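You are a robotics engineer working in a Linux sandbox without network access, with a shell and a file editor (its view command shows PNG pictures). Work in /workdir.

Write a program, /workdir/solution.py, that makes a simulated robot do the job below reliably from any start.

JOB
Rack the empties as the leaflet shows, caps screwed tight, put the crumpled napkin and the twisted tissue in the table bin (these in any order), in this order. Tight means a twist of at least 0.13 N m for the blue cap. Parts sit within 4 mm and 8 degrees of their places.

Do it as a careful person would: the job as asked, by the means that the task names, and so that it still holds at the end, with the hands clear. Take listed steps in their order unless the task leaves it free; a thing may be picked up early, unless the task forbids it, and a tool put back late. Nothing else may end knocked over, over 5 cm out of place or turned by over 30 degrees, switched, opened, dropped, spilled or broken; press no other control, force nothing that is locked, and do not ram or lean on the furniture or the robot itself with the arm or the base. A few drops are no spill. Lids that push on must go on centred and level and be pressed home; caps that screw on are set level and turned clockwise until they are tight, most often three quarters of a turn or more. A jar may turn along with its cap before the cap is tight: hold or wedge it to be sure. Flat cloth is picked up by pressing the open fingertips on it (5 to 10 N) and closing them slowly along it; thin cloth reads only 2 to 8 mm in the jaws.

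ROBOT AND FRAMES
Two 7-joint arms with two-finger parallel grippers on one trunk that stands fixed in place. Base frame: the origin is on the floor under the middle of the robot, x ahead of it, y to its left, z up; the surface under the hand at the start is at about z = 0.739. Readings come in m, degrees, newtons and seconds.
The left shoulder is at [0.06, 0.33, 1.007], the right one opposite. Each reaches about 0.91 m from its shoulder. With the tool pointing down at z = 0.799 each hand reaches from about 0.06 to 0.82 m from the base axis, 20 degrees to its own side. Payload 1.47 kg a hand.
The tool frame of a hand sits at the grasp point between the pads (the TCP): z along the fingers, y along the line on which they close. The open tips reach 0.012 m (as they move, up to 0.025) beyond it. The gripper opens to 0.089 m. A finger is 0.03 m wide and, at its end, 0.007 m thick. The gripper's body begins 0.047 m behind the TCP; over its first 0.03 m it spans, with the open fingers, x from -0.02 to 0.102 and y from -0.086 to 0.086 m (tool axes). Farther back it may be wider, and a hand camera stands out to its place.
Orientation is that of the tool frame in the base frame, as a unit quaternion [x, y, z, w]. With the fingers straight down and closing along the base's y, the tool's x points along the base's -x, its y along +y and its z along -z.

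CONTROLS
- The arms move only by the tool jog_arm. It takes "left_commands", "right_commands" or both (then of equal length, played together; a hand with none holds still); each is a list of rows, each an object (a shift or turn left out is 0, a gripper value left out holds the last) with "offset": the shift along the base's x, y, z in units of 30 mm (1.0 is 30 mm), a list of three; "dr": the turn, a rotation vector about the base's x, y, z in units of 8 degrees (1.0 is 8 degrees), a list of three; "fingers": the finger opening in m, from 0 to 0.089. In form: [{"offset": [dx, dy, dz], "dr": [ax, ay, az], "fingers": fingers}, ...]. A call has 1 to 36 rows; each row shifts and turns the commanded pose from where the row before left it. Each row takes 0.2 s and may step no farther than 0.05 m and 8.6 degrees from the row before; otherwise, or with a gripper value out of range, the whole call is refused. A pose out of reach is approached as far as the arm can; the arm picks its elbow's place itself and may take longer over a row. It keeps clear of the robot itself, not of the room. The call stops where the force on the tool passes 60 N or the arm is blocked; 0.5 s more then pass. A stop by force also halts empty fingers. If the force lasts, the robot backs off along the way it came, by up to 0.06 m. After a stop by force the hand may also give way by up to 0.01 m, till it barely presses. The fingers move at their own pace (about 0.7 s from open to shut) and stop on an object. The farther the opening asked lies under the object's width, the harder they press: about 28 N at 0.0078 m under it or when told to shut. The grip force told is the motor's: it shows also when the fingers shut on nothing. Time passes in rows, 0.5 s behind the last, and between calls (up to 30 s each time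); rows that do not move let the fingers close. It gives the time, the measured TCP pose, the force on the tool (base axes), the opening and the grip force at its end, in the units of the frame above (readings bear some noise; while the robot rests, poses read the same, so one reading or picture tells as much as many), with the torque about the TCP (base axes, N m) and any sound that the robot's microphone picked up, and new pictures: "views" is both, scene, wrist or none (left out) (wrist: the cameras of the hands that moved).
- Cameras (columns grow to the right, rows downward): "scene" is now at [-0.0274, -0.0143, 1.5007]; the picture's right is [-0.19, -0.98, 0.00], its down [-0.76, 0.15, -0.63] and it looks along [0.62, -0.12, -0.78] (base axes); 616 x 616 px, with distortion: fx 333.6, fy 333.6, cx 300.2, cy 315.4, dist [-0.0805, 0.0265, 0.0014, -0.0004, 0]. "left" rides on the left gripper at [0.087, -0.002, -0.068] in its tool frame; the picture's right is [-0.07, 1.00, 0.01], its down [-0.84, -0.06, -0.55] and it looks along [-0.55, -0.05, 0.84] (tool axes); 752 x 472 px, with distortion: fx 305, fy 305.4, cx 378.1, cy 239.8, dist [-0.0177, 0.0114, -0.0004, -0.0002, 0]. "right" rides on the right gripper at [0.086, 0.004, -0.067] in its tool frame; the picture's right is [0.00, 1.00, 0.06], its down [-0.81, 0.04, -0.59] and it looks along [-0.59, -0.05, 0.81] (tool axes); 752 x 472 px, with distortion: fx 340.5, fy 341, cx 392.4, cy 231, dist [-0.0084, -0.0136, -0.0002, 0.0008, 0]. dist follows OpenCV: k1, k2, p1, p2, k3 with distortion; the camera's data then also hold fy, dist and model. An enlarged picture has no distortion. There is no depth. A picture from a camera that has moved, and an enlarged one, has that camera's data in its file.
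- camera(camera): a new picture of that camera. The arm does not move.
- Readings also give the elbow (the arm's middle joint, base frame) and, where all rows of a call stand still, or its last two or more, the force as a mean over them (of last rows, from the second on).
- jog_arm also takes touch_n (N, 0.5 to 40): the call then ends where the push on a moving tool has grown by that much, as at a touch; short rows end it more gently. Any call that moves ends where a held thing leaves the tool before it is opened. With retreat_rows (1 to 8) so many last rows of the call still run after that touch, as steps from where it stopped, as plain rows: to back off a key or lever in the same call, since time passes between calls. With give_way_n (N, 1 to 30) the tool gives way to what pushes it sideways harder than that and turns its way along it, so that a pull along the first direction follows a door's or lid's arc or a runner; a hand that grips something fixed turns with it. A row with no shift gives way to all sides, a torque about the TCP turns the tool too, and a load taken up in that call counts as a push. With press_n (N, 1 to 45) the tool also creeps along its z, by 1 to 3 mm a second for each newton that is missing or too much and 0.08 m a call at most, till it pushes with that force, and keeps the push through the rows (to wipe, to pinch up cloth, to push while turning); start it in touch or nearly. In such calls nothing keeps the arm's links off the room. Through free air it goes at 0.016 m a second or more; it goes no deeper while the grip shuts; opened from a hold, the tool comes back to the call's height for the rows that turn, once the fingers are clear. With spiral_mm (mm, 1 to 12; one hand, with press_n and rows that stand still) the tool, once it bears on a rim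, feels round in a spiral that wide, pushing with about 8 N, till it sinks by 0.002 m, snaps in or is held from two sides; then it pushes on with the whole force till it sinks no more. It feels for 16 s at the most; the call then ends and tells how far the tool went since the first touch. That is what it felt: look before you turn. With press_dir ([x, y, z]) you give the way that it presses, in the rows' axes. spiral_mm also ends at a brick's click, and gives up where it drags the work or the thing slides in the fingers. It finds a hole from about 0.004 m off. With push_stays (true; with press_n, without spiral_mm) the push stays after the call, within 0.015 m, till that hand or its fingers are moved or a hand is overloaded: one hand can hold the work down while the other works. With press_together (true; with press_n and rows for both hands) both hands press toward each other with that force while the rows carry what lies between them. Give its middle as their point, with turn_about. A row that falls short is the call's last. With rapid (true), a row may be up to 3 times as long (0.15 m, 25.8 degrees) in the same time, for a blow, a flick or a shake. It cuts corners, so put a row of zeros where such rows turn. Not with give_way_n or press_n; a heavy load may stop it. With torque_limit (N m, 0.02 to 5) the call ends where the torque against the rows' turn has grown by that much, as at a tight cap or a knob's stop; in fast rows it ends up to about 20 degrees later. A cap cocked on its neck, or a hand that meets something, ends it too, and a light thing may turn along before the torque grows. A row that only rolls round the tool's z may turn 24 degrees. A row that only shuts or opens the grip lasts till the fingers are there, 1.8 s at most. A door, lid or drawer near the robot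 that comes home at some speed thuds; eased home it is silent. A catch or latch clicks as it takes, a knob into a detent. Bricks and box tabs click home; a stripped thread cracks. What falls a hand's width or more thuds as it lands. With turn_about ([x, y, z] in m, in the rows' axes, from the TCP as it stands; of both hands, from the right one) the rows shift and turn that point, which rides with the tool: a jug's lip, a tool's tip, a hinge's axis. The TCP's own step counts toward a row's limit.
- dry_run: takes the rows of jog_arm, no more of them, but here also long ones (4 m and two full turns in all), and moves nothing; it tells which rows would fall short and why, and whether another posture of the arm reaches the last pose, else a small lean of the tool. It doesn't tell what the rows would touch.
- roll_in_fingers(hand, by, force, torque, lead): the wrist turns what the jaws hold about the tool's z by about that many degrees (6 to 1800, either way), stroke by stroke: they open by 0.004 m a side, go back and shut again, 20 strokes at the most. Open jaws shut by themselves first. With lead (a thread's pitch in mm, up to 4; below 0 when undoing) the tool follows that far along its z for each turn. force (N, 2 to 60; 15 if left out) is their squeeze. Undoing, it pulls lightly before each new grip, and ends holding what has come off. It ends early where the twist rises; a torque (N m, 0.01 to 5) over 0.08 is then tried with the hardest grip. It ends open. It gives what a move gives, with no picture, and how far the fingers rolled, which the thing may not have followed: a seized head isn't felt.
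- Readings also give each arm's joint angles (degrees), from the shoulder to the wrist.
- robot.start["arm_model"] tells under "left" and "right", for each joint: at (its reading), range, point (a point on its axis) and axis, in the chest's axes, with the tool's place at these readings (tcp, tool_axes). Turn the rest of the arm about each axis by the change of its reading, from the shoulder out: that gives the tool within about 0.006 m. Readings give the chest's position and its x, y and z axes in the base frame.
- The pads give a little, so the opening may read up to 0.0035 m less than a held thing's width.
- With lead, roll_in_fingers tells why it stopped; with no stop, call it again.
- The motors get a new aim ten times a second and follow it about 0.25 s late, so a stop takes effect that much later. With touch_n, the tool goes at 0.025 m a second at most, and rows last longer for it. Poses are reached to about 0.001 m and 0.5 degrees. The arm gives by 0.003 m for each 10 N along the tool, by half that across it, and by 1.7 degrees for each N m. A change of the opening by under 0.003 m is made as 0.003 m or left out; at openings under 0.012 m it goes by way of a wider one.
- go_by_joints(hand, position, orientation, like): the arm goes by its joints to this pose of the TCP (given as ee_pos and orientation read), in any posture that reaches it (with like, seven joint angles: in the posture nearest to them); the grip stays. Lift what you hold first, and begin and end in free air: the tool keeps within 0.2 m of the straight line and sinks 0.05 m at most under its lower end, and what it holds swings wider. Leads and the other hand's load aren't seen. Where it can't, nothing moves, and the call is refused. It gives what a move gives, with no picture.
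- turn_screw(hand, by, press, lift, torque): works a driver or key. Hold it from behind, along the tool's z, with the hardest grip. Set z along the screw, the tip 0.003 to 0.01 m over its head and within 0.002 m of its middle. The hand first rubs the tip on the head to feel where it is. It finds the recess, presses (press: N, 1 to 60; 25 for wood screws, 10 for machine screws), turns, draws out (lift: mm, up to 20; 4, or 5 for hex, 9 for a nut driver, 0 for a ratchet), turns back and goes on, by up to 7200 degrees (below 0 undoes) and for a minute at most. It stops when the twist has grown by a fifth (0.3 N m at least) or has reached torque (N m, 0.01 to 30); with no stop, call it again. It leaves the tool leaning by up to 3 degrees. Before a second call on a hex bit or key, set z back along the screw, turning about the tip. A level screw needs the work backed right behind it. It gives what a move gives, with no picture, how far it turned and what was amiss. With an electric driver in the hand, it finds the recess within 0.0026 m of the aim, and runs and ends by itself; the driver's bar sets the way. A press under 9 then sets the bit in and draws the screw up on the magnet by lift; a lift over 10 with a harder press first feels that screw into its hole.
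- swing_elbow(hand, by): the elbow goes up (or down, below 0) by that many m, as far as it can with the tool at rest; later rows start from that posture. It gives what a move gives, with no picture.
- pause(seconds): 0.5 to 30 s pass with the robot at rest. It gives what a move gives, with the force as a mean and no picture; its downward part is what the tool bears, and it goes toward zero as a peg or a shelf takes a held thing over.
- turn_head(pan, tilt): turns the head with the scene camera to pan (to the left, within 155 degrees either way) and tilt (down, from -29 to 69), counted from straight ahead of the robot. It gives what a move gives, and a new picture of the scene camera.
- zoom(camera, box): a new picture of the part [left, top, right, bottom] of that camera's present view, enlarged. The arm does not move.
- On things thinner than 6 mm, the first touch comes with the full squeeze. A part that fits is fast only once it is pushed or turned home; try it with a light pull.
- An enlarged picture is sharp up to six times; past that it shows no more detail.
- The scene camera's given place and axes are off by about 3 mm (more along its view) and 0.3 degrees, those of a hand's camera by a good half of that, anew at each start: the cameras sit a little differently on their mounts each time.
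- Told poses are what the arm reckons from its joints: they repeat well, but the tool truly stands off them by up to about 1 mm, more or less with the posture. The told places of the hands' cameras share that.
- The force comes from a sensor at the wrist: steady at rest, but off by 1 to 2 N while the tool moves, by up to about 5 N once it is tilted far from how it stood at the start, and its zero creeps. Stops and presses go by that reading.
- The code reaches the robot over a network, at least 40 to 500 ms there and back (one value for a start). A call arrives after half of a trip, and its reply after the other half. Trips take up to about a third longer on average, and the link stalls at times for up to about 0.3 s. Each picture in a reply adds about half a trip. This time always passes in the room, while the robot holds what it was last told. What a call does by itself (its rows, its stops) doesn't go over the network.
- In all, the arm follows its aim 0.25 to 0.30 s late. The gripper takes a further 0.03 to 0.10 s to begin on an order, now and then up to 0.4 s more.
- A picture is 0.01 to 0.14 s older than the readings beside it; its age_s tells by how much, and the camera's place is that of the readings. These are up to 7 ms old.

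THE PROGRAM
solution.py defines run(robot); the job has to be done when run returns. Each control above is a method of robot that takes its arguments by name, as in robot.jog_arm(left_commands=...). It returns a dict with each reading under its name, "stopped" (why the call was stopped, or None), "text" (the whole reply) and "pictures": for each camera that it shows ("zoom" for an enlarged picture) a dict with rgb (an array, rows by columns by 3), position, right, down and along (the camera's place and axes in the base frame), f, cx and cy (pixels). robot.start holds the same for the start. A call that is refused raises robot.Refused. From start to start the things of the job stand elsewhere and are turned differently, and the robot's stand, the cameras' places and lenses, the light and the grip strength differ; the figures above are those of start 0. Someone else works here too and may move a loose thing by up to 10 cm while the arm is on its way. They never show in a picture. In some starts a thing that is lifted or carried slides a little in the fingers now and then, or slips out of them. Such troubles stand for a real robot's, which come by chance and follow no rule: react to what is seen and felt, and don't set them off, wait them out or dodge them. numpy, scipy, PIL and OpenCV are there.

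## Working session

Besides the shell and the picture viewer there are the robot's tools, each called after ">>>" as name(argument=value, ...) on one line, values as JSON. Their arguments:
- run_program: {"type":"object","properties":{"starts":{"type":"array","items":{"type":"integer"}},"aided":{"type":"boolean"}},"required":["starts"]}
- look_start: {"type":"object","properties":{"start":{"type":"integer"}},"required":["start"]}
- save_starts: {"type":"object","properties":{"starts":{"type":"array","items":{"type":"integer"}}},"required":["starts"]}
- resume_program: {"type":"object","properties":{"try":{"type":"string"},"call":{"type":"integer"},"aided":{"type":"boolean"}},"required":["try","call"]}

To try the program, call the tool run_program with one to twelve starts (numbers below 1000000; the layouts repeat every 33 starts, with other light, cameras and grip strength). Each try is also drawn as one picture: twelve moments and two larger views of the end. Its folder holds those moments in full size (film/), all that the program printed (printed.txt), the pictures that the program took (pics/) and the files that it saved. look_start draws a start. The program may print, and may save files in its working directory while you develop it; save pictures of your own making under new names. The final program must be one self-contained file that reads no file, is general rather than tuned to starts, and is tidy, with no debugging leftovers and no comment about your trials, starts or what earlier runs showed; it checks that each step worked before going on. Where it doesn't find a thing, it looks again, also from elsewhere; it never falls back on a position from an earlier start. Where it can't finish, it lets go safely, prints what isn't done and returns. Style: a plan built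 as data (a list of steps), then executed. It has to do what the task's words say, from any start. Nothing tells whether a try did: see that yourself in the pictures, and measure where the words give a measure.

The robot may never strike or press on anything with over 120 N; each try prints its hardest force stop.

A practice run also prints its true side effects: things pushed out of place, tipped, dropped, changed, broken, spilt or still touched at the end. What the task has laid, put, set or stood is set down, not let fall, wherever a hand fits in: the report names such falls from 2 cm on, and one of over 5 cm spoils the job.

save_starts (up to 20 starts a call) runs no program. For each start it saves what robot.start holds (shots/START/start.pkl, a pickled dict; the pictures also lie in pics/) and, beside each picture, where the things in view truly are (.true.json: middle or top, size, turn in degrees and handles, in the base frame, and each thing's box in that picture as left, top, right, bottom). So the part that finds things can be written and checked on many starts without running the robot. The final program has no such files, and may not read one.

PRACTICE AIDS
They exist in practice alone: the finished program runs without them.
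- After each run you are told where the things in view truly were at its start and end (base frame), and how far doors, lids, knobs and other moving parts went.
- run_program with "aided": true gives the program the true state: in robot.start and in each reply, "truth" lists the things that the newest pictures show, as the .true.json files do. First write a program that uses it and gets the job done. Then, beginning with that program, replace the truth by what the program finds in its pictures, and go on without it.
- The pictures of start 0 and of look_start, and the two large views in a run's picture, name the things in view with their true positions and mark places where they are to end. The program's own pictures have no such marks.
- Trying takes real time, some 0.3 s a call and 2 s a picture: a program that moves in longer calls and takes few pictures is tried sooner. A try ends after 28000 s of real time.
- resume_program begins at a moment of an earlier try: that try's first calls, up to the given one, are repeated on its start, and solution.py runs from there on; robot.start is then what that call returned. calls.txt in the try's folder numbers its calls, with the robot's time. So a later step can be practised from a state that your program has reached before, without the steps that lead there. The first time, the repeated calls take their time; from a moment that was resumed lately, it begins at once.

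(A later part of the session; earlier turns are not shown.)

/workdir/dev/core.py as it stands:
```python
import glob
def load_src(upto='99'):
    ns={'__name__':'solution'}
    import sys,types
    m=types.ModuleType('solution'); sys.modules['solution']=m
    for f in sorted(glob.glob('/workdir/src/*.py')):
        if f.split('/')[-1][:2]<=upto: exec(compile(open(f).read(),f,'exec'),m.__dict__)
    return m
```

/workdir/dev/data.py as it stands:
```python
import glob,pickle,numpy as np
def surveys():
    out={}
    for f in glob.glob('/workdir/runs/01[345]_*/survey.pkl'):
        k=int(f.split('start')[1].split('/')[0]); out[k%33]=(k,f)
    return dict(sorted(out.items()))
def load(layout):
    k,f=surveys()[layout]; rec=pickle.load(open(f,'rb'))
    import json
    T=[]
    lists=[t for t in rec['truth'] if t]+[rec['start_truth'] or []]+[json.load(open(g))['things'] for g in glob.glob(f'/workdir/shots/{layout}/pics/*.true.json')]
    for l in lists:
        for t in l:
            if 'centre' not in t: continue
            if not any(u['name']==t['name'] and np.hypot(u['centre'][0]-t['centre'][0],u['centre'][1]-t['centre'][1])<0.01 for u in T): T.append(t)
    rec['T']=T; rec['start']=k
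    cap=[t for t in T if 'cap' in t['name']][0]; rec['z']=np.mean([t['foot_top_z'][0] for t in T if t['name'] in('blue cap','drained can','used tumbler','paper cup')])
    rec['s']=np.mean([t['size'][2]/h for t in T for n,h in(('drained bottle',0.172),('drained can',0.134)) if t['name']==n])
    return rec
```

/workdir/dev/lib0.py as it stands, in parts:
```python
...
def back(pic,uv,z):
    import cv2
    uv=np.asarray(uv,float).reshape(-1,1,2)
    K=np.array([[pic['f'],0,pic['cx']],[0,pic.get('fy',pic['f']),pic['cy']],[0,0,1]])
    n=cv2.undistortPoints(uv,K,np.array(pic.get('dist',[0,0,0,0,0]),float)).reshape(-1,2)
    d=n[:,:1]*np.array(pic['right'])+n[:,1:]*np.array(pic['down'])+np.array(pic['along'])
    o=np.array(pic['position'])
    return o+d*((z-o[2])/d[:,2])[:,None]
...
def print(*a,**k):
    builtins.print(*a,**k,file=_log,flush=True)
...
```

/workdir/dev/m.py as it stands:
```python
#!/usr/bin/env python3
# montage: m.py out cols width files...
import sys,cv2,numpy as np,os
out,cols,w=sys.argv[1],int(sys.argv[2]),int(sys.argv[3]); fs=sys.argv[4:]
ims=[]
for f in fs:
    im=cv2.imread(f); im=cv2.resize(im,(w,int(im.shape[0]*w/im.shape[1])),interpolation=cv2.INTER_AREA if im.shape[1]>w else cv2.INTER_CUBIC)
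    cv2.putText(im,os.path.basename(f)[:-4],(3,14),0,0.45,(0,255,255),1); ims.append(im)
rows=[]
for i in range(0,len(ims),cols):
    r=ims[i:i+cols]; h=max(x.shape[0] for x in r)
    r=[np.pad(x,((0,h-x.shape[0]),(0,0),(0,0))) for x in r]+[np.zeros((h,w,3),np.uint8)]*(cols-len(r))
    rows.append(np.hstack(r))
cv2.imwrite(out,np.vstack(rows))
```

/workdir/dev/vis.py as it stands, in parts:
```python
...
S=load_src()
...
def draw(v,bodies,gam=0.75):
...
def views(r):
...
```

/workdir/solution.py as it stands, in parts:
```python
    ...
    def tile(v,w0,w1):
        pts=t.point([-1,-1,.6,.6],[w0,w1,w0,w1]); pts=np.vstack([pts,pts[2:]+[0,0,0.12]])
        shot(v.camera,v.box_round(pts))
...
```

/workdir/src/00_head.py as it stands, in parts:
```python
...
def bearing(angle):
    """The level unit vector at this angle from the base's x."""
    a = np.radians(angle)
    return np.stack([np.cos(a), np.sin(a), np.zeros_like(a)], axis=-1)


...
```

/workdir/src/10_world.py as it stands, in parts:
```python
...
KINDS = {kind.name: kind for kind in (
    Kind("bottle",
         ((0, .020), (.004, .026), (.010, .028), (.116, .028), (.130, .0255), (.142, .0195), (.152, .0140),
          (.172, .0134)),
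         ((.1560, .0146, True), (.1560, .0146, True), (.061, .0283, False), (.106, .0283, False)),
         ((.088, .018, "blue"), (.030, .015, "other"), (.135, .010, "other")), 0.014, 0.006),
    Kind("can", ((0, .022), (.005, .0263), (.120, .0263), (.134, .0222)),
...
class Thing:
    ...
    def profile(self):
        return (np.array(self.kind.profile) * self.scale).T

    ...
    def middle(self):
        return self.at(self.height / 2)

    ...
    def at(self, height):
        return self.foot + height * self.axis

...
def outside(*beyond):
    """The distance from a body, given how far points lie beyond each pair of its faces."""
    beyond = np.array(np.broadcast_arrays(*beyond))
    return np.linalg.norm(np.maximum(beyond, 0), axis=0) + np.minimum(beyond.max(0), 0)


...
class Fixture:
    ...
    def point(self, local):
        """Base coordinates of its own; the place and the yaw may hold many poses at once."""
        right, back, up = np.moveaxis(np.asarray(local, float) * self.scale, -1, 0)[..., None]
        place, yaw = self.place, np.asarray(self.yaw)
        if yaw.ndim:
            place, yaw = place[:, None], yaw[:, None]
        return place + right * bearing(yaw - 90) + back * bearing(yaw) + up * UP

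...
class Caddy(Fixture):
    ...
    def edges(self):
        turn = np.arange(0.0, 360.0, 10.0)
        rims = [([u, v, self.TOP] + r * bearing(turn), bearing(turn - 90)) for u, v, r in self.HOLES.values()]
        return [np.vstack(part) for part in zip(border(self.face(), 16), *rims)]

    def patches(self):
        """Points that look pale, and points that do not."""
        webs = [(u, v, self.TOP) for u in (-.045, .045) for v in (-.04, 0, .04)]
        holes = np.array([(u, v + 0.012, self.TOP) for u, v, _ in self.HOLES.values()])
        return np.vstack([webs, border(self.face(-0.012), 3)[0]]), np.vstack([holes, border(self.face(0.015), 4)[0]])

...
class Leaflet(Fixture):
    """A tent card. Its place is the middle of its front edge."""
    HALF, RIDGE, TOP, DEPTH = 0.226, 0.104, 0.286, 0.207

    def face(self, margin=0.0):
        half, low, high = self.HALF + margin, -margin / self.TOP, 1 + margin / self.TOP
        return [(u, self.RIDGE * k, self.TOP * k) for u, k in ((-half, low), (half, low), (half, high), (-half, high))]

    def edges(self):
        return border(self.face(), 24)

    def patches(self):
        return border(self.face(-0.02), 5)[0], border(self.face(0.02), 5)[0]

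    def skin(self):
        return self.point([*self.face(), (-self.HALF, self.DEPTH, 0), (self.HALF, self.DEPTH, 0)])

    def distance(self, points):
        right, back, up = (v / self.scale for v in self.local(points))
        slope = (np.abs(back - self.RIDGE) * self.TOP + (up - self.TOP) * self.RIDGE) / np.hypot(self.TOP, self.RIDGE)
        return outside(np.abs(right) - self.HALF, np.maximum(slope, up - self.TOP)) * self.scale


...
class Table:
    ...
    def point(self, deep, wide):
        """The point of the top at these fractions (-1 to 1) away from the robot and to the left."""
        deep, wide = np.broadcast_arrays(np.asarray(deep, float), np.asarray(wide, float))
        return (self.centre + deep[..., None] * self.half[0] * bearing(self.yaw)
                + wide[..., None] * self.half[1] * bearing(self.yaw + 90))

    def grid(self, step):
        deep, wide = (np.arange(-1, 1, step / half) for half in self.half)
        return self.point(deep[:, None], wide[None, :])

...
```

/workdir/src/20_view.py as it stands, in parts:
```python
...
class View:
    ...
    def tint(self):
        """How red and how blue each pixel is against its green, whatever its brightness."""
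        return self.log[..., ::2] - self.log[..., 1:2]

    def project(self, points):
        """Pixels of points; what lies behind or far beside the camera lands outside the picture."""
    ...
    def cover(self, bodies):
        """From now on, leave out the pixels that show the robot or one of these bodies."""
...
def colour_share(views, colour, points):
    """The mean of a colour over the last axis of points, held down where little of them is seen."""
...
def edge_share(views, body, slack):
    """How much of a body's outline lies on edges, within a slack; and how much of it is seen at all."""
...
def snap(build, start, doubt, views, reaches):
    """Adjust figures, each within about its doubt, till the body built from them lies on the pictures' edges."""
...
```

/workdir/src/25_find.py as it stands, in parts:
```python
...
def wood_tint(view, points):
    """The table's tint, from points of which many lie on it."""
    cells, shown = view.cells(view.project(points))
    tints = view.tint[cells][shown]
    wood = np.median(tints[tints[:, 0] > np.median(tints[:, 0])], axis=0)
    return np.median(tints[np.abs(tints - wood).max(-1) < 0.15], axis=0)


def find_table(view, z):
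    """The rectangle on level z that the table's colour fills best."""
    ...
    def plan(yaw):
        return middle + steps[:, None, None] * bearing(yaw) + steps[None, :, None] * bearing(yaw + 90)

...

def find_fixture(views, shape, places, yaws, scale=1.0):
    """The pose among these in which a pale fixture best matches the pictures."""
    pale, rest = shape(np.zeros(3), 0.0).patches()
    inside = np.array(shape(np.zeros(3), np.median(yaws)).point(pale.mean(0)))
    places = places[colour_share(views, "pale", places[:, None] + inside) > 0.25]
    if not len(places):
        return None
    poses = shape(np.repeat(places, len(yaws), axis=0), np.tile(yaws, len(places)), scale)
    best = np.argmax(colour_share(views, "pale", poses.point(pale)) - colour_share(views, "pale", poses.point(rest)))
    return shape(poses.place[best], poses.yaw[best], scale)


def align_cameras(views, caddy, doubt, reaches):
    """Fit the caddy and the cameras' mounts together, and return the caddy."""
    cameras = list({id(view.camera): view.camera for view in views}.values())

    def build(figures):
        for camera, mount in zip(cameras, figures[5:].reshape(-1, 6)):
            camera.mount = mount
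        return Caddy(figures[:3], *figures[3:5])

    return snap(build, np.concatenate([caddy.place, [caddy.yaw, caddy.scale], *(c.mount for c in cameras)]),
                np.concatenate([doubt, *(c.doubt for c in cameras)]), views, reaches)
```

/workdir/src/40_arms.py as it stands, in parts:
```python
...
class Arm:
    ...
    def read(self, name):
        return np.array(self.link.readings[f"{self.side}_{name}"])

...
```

```bash
cd /workdir && python3 - <<'EOF'
p='src/10_world.py'; s=open(p).read()
s=s.replace('''    """A tent card. Its place is the middle of its front edge."""
    HALF, RIDGE, TOP, DEPTH = 0.226, 0.104, 0.286, 0.207''','''    """A board that leans back. Its place is the middle of its lower edge."""
    HALF, RIDGE, TOP, DEPTH = 0.210, 0.142, 0.268, 0.195''')
s=s.replace('''        slope = (np.abs(back - self.RIDGE) * self.TOP + (up - self.TOP) * self.RIDGE) / np.hypot(self.TOP, self.RIDGE)
        return outside(np.abs(right) - self.HALF, np.maximum(slope, up - self.TOP)) * self.scale''','''        before = (up * self.RIDGE - back * self.TOP) / np.hypot(self.TOP, self.RIDGE)
        return outside(np.abs(right) - self.HALF, np.max([before, up - self.TOP, back - self.DEPTH], axis=0)) * self.scale''')
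open(p,'w').write(s)
p='src/25_find.py'; s=open(p).read()
i=s.index('def find_fixture'); j=s.index('def align_cameras')
s=s[:i]+'''def find_fixture(views, shape, places, yaws, scales):
    """The pale fixture that best matches the pictures, fitted to their edges, and how well it does."""
    pale, rest = shape(np.zeros(3), 0.0).patches()
    inside = shape(np.zeros(3), np.median(yaws)).point(pale.mean(0))
    places = places[np.argsort(-colour_share(views, "pale", places[:, None] + inside))[:1500]]
    found = []
    for scale in scales:
        poses = shape(np.repeat(places, len(yaws), axis=0), np.tile(yaws, len(places)), scale)
        best = np.argmax(colour_share(views, "pale", poses.point(pale))
                         - colour_share(views, "pale", poses.point(rest)))
        fit = snap(lambda f: shape(f[:3], *f[3:]), [*poses.place[best], poses.yaw[best], scale],
                   [0.02, 0.02, 0.005, 5, 0.04], views, (0.025, 0.015, 0.008, 0.004))
        found.append((edge_share(views, fit, 0.004)[0], fit))
    return max(found, key=lambda pair: pair[0])[::-1]


'''+s[j:]+'''

def disc(radius):
    """A few points spread over a level disc."""
    return np.vstack([np.zeros(3), radius * bearing(np.arange(0.0, 360.0, 60.0))])


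def likeness(views, thing):
    """How well the colours of a thing, in one pose or many, agree with the pictures."""
    shares = [colour_share(views, colour, thing.at(height * thing.scale[0])[..., None, :] + disc(radius))
              for height, radius, colour in thing.kind.patches]
    return shares[0] * np.mean(np.add(shares, 0.3), axis=0) / 1.3


def refit(views, thing, reaches):
    """The thing moved along the table, and turned if it lies, till it meets the pictures' edges."""
    def build(figures):
        x, y, turn, *grown = figures
        axis = Rotation.from_euler("z", turn, degrees=True).apply(thing.axis)
        return replace(thing, foot=thing.middle + [x, y, 0] - axis * thing.height / 2, axis=axis,
                       scale=thing.scale + grown)

    grows = 0.05 if thing.kind.name == "bin" else 1e-6
    return snap(build, np.zeros(5), [0.01, 0.01, 6.0, grows, grows], views, reaches)


def find_thing(views, kind, scale, places, lying=False):
    """The pose at one of these places of the table in which a thing best matches the pictures, and how well."""
    thing = Thing(kind, places, UP, np.full(2, scale))
    first, radius, colour = kind.patches[0]
    rise = thing.profile[1].max() if lying else first * scale
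    share = colour_share(views, colour, places[:, None] + rise * UP + disc(radius / 2)[[0, 1, 3, 5]])
    places = places[np.argsort(-share)[:250 if lying else 2500]]
    if lying:
        thing.axis = np.tile(bearing(np.arange(0.0, 360.0, 5.0)), (len(places), 1))
        thing.foot = np.repeat(places, 72, axis=0) + rise * UP - first * scale * thing.axis
    else:
        thing.foot, thing.axis = places, np.tile(UP, (len(places), 1))
    colours = likeness(views, thing)
    keep = np.argsort(-colours)[:1500]
    thing.foot, thing.axis = thing.foot[keep], thing.axis[keep]
    slack = 0.006 if kind.name == "bin" else 0.003
    best = np.argmax(np.sqrt(colours[keep]) * edge_share(views, thing, slack)[0])
    thing = refit(views, replace(thing, foot=thing.foot[best], axis=thing.axis[best]), (2 * slack, slack, 0.002))
    return thing, match(views, thing)


def match(views, thing):
    return float(np.sqrt(likeness(views, thing)) * edge_share(views, thing, 0.0015)[0])
'''
open(p,'w').write(s)
EOF
cd dev; cat > t_things.py <<'EOF'
from vis import *
NAMES={'bottle':'bottle','can':'can','glass':'tumbler','cup':'cup','cap':'cap','bin':'bin'}
for L in (map(int,sys.argv[1:]) if sys.argv[1:] else data.surveys()):
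    r=data.load(L); t0=time.time(); C,V=views(r)
    t=S.find_table(V[0],0.739)
    full=[V[0],V[4],V[6]]
    for v in full: v.camera.wood=S.wood_tint(v,t.grid(0.02))
    c,q=S.find_fixture(full,S.Caddy,t.grid(0.01).reshape(-1,3),t.yaw+np.arange(-75,76,7.5),[1.0])
    c=S.align_cameras([V[2],V[5],V[7]],c,[.02,.02,.01,8,.06],[.012,.006,.003,.002])
    for v in full:
        cells,shown=v.cells(v.project(c.point(c.patches()[0]))); v.camera.white=np.median(v.tint[cells][shown],0); v.colours=None
    t.centre[2]=c.place[2]
    for v in V: v.cover([c])
    le,ql=S.find_fixture(full,S.Leaflet,t.grid(0.015).reshape(-1,3),t.yaw+np.arange(-30,31,5),[.94,1,1.06])
    bodies=[c,le]; G=t.grid(0.004).reshape(-1,3); out=f'{L:2d} {q:.2f} {ql:.2f}'
    use=[V[i] for i in (1,2,3,4,5,6,7)]
    for name,lying in (('bin',0),('can',0),('cup',0),('cap',0),('cap',0),('bottle',0),('bottle',1),('glass',0),('glass',0),('glass',0),('cap',0),('can',0),('cup',0),('bottle',0),('bottle',1)):
        for v in V: v.cover(bodies)
        th,q=S.find_thing(use,S.KINDS[name],1.0 if name=='bin' else c.scale,G,lying)
        e=min([np.hypot(*(th.middle[:2]-x['centre'][:2])) for x in r['T'] if NAMES[name] in x['name'] and (x['tilt']>45)==lying] or [9])
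        if len(bodies)<11: bodies.append(th); out+=f' |{name[:3]} {q:.2f} {e*1000:3.0f}'
        else: out+=f' ({q:.2f})'
    print(out,round(time.time()-t0,1),flush=True)
    cv2.imwrite(f'/workdir/out/t{L}.png',np.vstack([np.hstack([draw(v,bodies) for v in V[1:4]]),np.pad(np.hstack([draw(V[i],bodies) for i in (5,7)]),((0,0),(0,616*3-752*2),(0,0)))]))
EOF
OMP_NUM_THREADS=1 python3 t_things.py 0 1 2 3 4 5 6 7 8 9 > /tmp/a & OMP_NUM_THREADS=1 python3 t_things.py 10 11 12 13 14 15 16 17 18 19 > /tmp/b; wait; cat /tmp/a /tmp/b
```

```text
 0 0.93 0.96 |bin 0.79   3 |can 0.71   1 |cup 0.77   3 |cap 0.89   2 |cap 0.89   2 |bot 0.52   4 |bot 0.82   3 |gla 0.84   4 |gla 0.81   5 (0.30) (0.12) (0.27) (0.22) (0.10) (0.20) 18.9
 1 0.96 0.96 |bin 0.69   3 |can 0.81   1 |cup 0.79   3 |cap 0.93   2 |cap 0.69 150 |bot 0.61   3 |bot 0.73   3 |gla 0.86   2 |gla 0.82   2 (0.40) (0.46) (0.06) (0.38) (0.04) (0.08) 18.0
 2 0.97 0.95 |bin 0.63   2 |can 0.85   2 |cup 0.90   4 |cap 0.88   2 |cap 0.76 223 |bot 0.55   2 |bot 0.79   3 |gla 0.18 781 |gla 0.17 245 (0.19) (0.70) (0.26) (0.11) (0.06) (0.16) 18.0
 3 0.97 0.89 |bin 0.77   1 |can 0.54   2 |cup 0.86   1 |cap 0.93   1 |cap 0.89   1 |bot 0.65   1 |bot 0.83   5 |gla 0.78   1 |gla 0.74   0 (0.20) (0.15) (0.00) (0.28) (0.10) (0.16) 18.1
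 4 0.96 0.96 |bin 0.83   2 |can 0.71   2 |cup 0.85   4 |cap 0.93   2 |cap 0.91   2 |bot 0.62   4 |bot 0.77   5 |gla 0.76   4 |gla 0.68   3 (0.32) (0.00) (0.14) (0.32) (0.01) (0.02) 16.8
 5 0.96 0.96 |bin 0.82   4 |can 0.62   3 |cup 0.82   2 |cap 0.94   1 |cap 0.93   1 |bot 0.62   3 |bot 0.75   6 |gla 0.78   3 |gla 0.77   0 (0.20) (0.02) (0.02) (0.22) (0.00) (0.00) 16.7
 6 0.96 0.96 |bin 0.73   2 |can 0.85   1 |cup 0.77   0 |cap 0.92   1 |cap 0.88   1 |bot 0.62   5 |bot 0.81   3 |gla 0.74   2 |gla 0.72   1 (0.33) (0.06) (0.13) (0.31) (0.06) (0.15) 16.6
 7 0.97 0.95 |bin 0.84   2 |can 0.38   1 |cup 0.79   5 |cap 0.93   2 |cap 0.91   2 |bot 0.55   4 |bot 0.73   2 |gla 0.71   3 |gla 0.64   2 (0.36) (0.01) (0.02) (0.32) (0.01) (0.01) 17.8
 8 0.97 0.96 |bin 0.86   1 |can 0.54   1 |cup 0.72   3 |cap 0.86   2 |cap 0.80   1 |bot 0.62   4 |bot 0.79   4 |gla 0.78   2 |gla 0.76   4 (0.30) (0.03) (0.05) (0.39) (0.04) (0.07) 17.8
 9 0.96 0.94 |bin 0.78   2 |can 0.65   0 |cup 0.89   2 |cap 0.90   1 |cap 0.85   1 |bot 0.30 284 |bot 0.51   3 |gla 0.79   2 |gla 0.75   1 (0.61) (0.22) (0.14) (0.28) (0.27) (0.16) 17.8
10 0.96 0.95 |bin 0.66   3 |can 0.63   1 |cup 0.92   1 |cap 0.93   1 |cap 0.89   1 |bot 0.68   4 |bot 0.78   3 |gla 0.85   2 |gla 0.67   9 (0.30) (0.08) (0.00) (0.24) (0.11) (0.20) 19.1
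11 0.97 0.96 |bin 0.86   7 |can 0.84   7 |cup 0.89   3 |cap 0.94   6 |cap 0.94   5 |bot 0.44   3 |bot 0.80   5 |gla 0.84   8 |gla 0.84   7 (0.36) (0.05) (0.21) (0.40) (0.09) (0.14) 18.2
12 0.96 0.95 |bin 0.78   1 |can 0.59   9 |cup 0.80   3 |cap 0.84   2 |cap 0.66 267 |bot 0.65   1 |bot 0.76   6 |gla 0.80   2 |gla 0.70   2 (0.21) (0.65) (0.14) (0.17) (0.07) (0.19) 19.0
13 0.96 0.89 |bin 0.88   1 |can 0.75   1 |cup 0.79   3 |cap 0.92   1 |cap 0.89   1 |bot 0.62   3 |bot 0.85   2 |gla 0.89   1 |gla 0.87   3 (0.18) (0.00) (0.07) (0.25) (0.09) (0.08) 18.1
14 0.97 0.96 |bin 0.86   0 |can 0.76   1 |cup 0.82   2 |cap 0.93   1 |cap 0.89   1 |bot 0.45   1 |bot 0.82   4 |gla 0.70   3 |gla 0.70   1 (0.35) (0.07) (0.01) (0.33) (0.08) (0.10) 17.0
15 0.94 0.95 |bin 0.72   3 |can 0.70   1 |cup 0.78   3 |cap 0.93   2 |cap 0.93   2 |bot 0.50   2 |bot 0.82   5 |gla 0.72   1 |gla 0.61   3 (0.36) (0.02) (0.08) (0.31) (0.03) (0.06) 16.5
16 0.96 0.96 |bin 0.80   1 |can 0.51   1 |cup 0.71   3 |cap 0.93   1 |cap 0.81   2 |bot 0.53   3 |bot 0.82   4 |gla 0.68   3 |gla 0.75   2 (0.25) (0.06) (0.08) (0.31) (0.08) (0.11) 17.7
17 0.97 0.93 |bin 0.79   4 |can 0.78   3 |cup 0.85   1 |cap 0.94   2 |cap 0.89   3 |bot 0.65   4 |bot 0.80   4 |gla 0.77   4 |gla 0.23 381 (0.17) (0.08) (0.13) (0.24) (0.07) (0.07) 17.3
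18 0.97 0.96 |bin 0.77 9000 |can 0.91   3 |cup 0.91   1 |cap 0.93   1 |cap 0.72   1 |bot 0.61   4 |bot 0.80   2 |gla 0.82   1 |gla 0.80   1 (0.33) (0.03) (0.14) (0.31) (0.06) (0.08) 17.2
19 0.96 0.94 |bin 0.70   2 |can 0.41   2 |cup 0.71   3 |cap 0.94   3 |cap 0.93   1 |bot 0.62   5 |bot 0.84   2 |gla 0.76   5 |gla 0.66   0 (0.39) (0.11) (0.00) (0.31) (0.10) (0.11) 18.1
```

```bash
cd /workdir && python3 dev/m.py out/a.png 1 1600 out/t2.png out/t17.png
```

```text
(no output)
```

View /workdir/out/a.png

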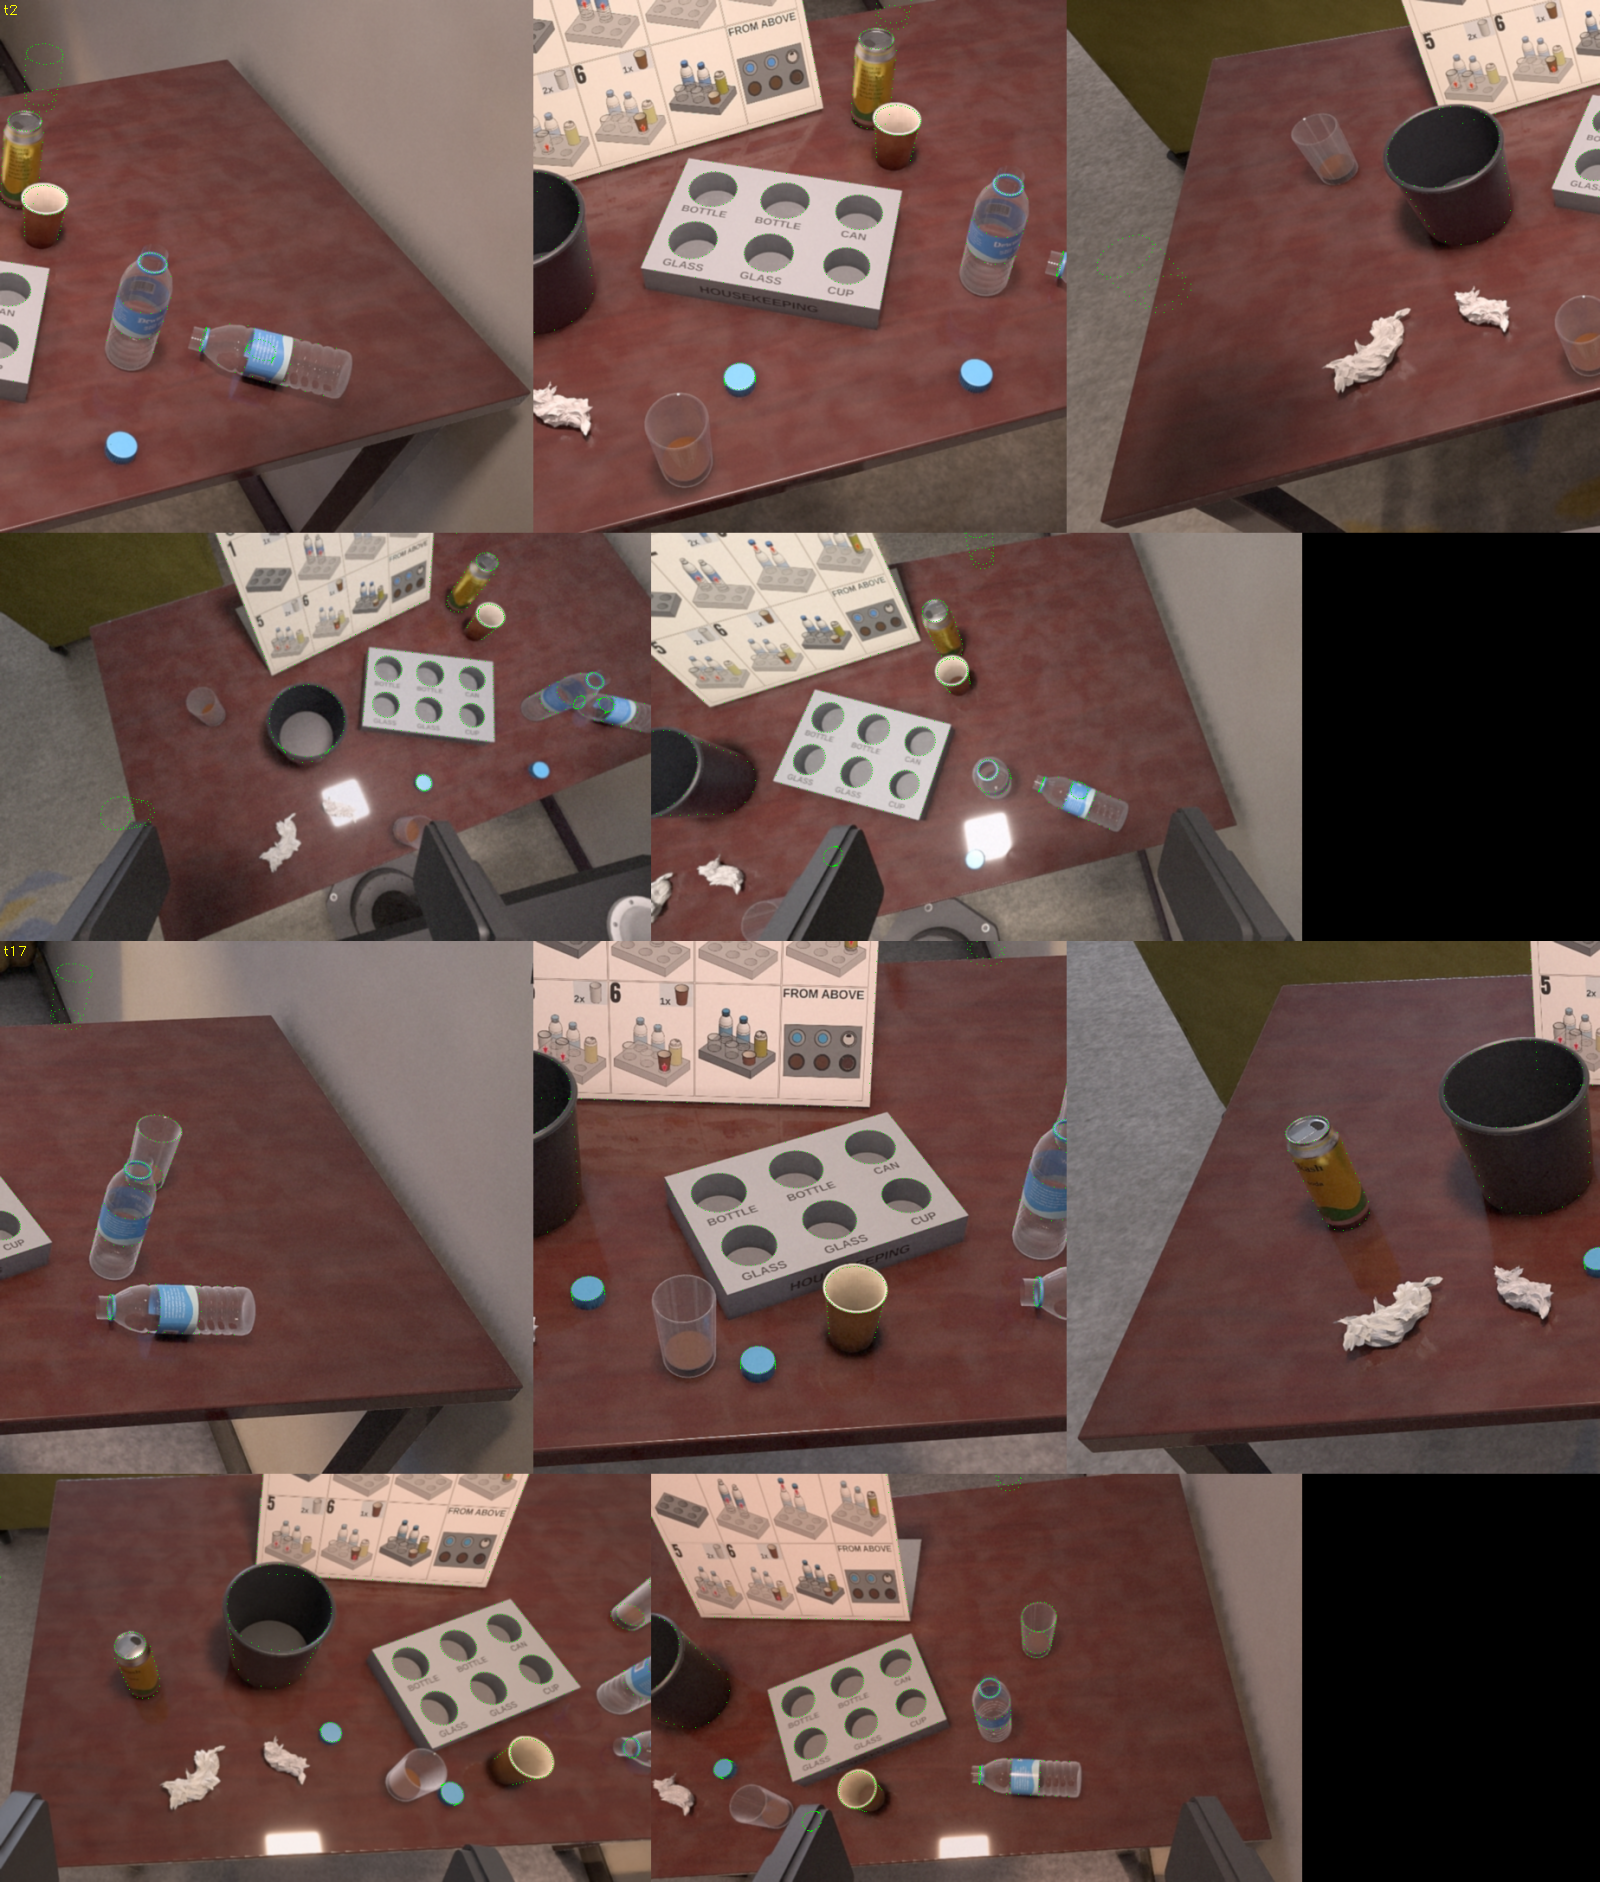

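```bash
cd /workdir && python3 - <<'EOF'
p='src/10_world.py'; s=open(p).read()
s=s.replace('((.088, .018, "blue"), (.030','((.088, .023, "blue"), (.030')
open(p,'w').write(s)
p='src/25_find.py'; s=open(p).read()
i=s.index('def disc'); j=s.index('def refit')
s=s[:i]+'''def disc(radius):
    """The middle of a level disc, and six points round it."""
    return np.vstack([np.zeros(3), radius * bearing(np.arange(0.0, 360.0, 60.0))])


def likeness(views, thing):
    """How well the colours of a thing, in one pose or many, agree with the pictures."""
    def share(height, points, colour):
        return colour_share(views, colour, thing.at(height * thing.scale[0])[..., None, :] + points)

    shares = [share(height, disc(radius), colour) for height, radius, colour in thing.kind.patches]
    height, _, colour = thing.kind.patches[0]
    around = share(height, disc(thing.profile[1].max() + 0.012)[1:], colour)
    return np.maximum(shares[0] - 0.6 * around, 0) * np.mean(np.add(shares, 0.3), axis=0)


'''+s[j:]
s=s.replace("places = places[np.argsort(-share)[:250 if lying else 2500]]","places = places[np.argsort(-share)[:250 if lying else 4000]]").replace("keep = np.argsort(-colours)[:1500]","keep = np.argsort(-colours)[:1200 if lying else 600]")
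s+='''

def find_paper(views, plan, step):
    """The largest lump of white on this grid of table points that could be a wad of paper."""
    points = plan[..., None, :] + 0.012 * UP
    white = colour_share(views, "pale", points) > 0.55
    lumps, count = ndimage.label(ndimage.binary_opening(white), np.ones((3, 3)))
    rim = np.ones_like(white)
    rim[1:-1, 1:-1] = False
    best = None, 0.0
    for label in set(range(1, count + 1)) - set(lumps[rim]):
        spots = plan[lumps == label]
        area = len(spots) * step ** 2
        axis = np.linalg.svd(spots - spots.mean(0), full_matrices=False)[2][0]
        frame = np.array([axis, np.cross(UP, axis)])
        low, high = np.percentile((spots - spots.mean(0)) @ frame.T, [1, 99], axis=0)
        length, width = high - low + step
        if 0.0004 < area < 0.004 and length < 0.13 and width < 0.065 and area > best[1]:
            foot = spots.mean(0) + low[0] * axis + 0.015 * UP
            best = Thing(KINDS["paper"], foot, axis, np.array([length, np.clip(width / 2, 0.014, 0.022)])), area
    return best[0], float(best[0] is not None)
'''
open(p,'w').write(s)
p='dev/t_things.py'; s=open(p).read()
s=s.replace("G=t.grid(0.004).reshape(-1,3)","G=t.grid(0.004)[5:-5,5:-5].reshape(-1,3); G=G[np.minimum(*[np.linalg.norm((G-sh)[:,:2],axis=1) for sh in S.SHOULDER.values()])<0.96]")
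s=s.replace("(('bin',0),('can',0),('cup',0),('cap',0),('cap',0),('bottle',0),('bottle',1),('glass',0),('glass',0),","(('bin',0),('cup',0),('can',0),('bottle',1),('paper',0),('paper',0),('bottle',0),('cap',0),('cap',0),('glass',0),('glass',0),('paper',0),")
s=s.replace("th,q=S.find_thing(","th,q=S.find_paper(use,t.grid(0.003),0.003) if name=='paper' else S.find_thing(")
s=s.replace("        e=min([","        if th is None: out+=' None'; continue\n        e=min([").replace("NAMES[name] in x['name'] and (x['tilt']>45)==lying","(('corners' in x) if name=='paper' else NAMES[name] in x['name'] and (x['tilt']>45)==lying)").replace("len(bodies)<11","len(bodies)<13")
s=s.replace("{name[:3]} {q:.2f} {e*1000:3.0f}","{name[:3]} {q*100:.0f} {e*1000:2.0f}").replace("({q:.2f})","({q*100:.0f})")
open(p,'w').write(s)
EOF
cd dev; cat > all.sh <<'EOF'
#!/bin/bash
cd /workdir/dev; export OMP_NUM_THREADS=1 OPENBLAS_NUM_THREADS=1
python3 $1 0 1 2 3 4 5 6 7 8 9 > /tmp/a 2>&1 & python3 $1 10 11 12 13 14 15 16 17 18 19 > /tmp/b 2>&1; wait; cat /tmp/a /tmp/b
EOF
chmod +x all.sh; ./all.sh t_things.py
```

```text
 0 0.93 0.96 |bin 87  3 |cup 88  3 |can 71  1 |bot 77  2 |pap 100  9 |pap 100  3 |bot 69  4 |cap 100  2 |cap 101  2 |gla 81  4 |gla 78  4 None (15) (13) (11) (14) (6) (19) 13.4
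 1 0.96 0.96 |bin 74  3 |cup 64  1 |can 85  1 |bot 85  5 |pap 100  8 |pap 100  2 |bot 62  3 |cap 107  2 |cap 53  2 |gla 87  2 |gla 81  2 (100) (0) (0) (3) (38) (0) (0) 13.1
 2 0.97 0.95 |bin 70  2 |cup 103  4 |can 91  2 |bot 82  3 |pap 100  6 |pap 100  5 |bot 54  2 |cap 100  2 |cap 80  1 |gla 54  2 |gla 43  1 None (23) (0) (23) (17) (0) (0) 12.9
 3 0.97 0.89 |bin 82  1 |cup 93  1 |can 55  2 |bot 75  4 |pap 100  5 |pap 100  7 |bot 53  1 |cap 106  1 |cap 102  1 |gla 77  1 |gla 71  0 None (16) (0) (0) (12) (8) (8) 13.2
 4 0.96 0.96 |bin 92  2 |cup 97  4 |can 70  2 |bot 80  5 |pap 100 10 |pap 100  4 |bot 60  5 |cap 106  2 |cap 104  2 |gla 78  4 |gla 67  3 None (10) (0) (9) (20) (0) (0) 12.9
 5 0.96 0.96 |bin 90  4 |cup 92  2 |can 64  3 |bot 77  6 |pap 100  5 |pap 100  2 |bot 68  3 |cap 107  1 |cap 106  1 |gla 78  3 |gla 77  0 (100) (19) (0) (0) (16) (0) (3) 13.2
 6 0.96 0.96 |bin 78  2 |cup 88  0 |can 92  1 |bot 75  3 |pap 100  8 |pap 100  2 |bot 64  5 |cap 104  1 |cap 101  1 |gla 74  1 |gla 67  2 None (4) (1) (6) (14) (4) (4) 12.6
 7 0.97 0.95 |bin 91  2 |cup 89  5 |can 42  1 |bot 77  2 |pap 100  7 |pap 100  2 |bot 57  4 |cap 107  2 |cap 104  2 |gla 63  2 |gla 65  3 None (20) (1) (0) (20) (0) (1) 12.9
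 8 0.97 0.96 |bin 93  1 |cup 83  3 |can 51  1 |bot 77  4 |pap 100  7 |pap 100  2 |bot 67  4 |cap 98  2 |cap 91  1 |gla 78  2 |gla 74  4 None (19) (0) (3) (13) (4) (6) 11.9
 9 0.96 0.94 |bin 84  2 |cup 101  2 |can 69  1 |bot 71  3 |pap 100  6 |pap 100  1 |bot 46  2 |cap 103  1 |cap 97  1 |gla 73  2 |gla 66  1 None (7) (1) (11) (23) (2) (2) 12.1
10 0.96 0.95 |bin 71  3 |cup 105  1 |can 64  1 |bot 80  3 |pap 100  6 |pap 100  1 |bot 64  4 |cap 106  1 |cap 101  1 |gla 82  2 |gla 73  4 None (17) (5) (0) (25) (10) (8) 13.3
11 0.97 0.96 |bin 93  7 |cup 100  3 |can 86  7 |bot 76  5 |pap 100 12 |pap 100  5 |bot 43  3 |cap 107  6 |cap 107  5 |gla 78  7 |gla 76  8 None (23) (0) (9) (5) (8) (8) 13.0
12 0.96 0.95 |bin 82  1 |cup 90  3 |can 56  3 |bot 82  3 |pap 100  8 |pap 100  1 |bot 56  1 |cap 96  2 |cap 74  0 |gla 74  2 |gla 66  2 None (14) (0) (9) (19) (3) (3) 12.8
13 0.96 0.89 |bin 90  1 |cup 90  3 |can 79  1 |bot 87  1 |pap 100  8 |pap 100  3 |bot 75  3 |cap 102  1 |cap 101  1 |gla 90  1 |gla 81  3 (100) (10) (0) (2) (22) (8) (7) 13.2
14 0.97 0.96 |bin 95  0 |cup 91  2 |can 76  1 |bot 87  4 |pap 100  7 |pap 100  1 |bot 49  1 |cap 106  1 |cap 101  1 |gla 68  1 |gla 63  3 None (16) (6) (1) (32) (8) (8) 13.1
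15 0.94 0.95 |bin 76  3 |cup 89  3 |can 72  1 |bot 79  5 |pap 100  8 |pap 100  2 |bot 65  2 |cap 106  2 |cap 106  2 |gla 67  1 |gla 58  3 None (24) (2) (7) (21) (5) (0) 13.2
16 0.96 0.96 |bin 86  1 |cup 81  3 |can 54  1 |bot 83  2 |pap 100  8 |pap 100  2 |bot 53  4 |cap 105  1 |cap 92  2 |gla 68  2 |gla 66  3 None (16) (0) (8) (24) (6) (9) 13.5
17 0.97 0.93 |bin 84  4 |cup 97  1 |can 80  3 |bot 76  4 |pap 100 10 |pap 100  4 |bot 69  4 |cap 107  2 |cap 101  3 |gla 76  4 |gla 72  3 None (17) (9) (10) (23) (6) (6) 12.6
18 0.97 0.96 |bin 84 9000 |cup 104  1 |can 98  3 |bot 81  2 |pap 100  6 |pap 100  1 |bot 73  3 |cap 106  1 |cap 82  1 |gla 81  1 |gla 81  1 None (17) (0) (0) (14) (4) (3) 12.3
19 0.96 0.94 |bin 77  2 |cup 81  3 |can 45  2 |bot 92  2 |pap 100  7 |pap 100  1 |bot 68  5 |cap 107  3 |cap 106  1 |gla 77  5 |gla 55  1 None (14) (8) (0) (14) (8) (10) 12.3
```

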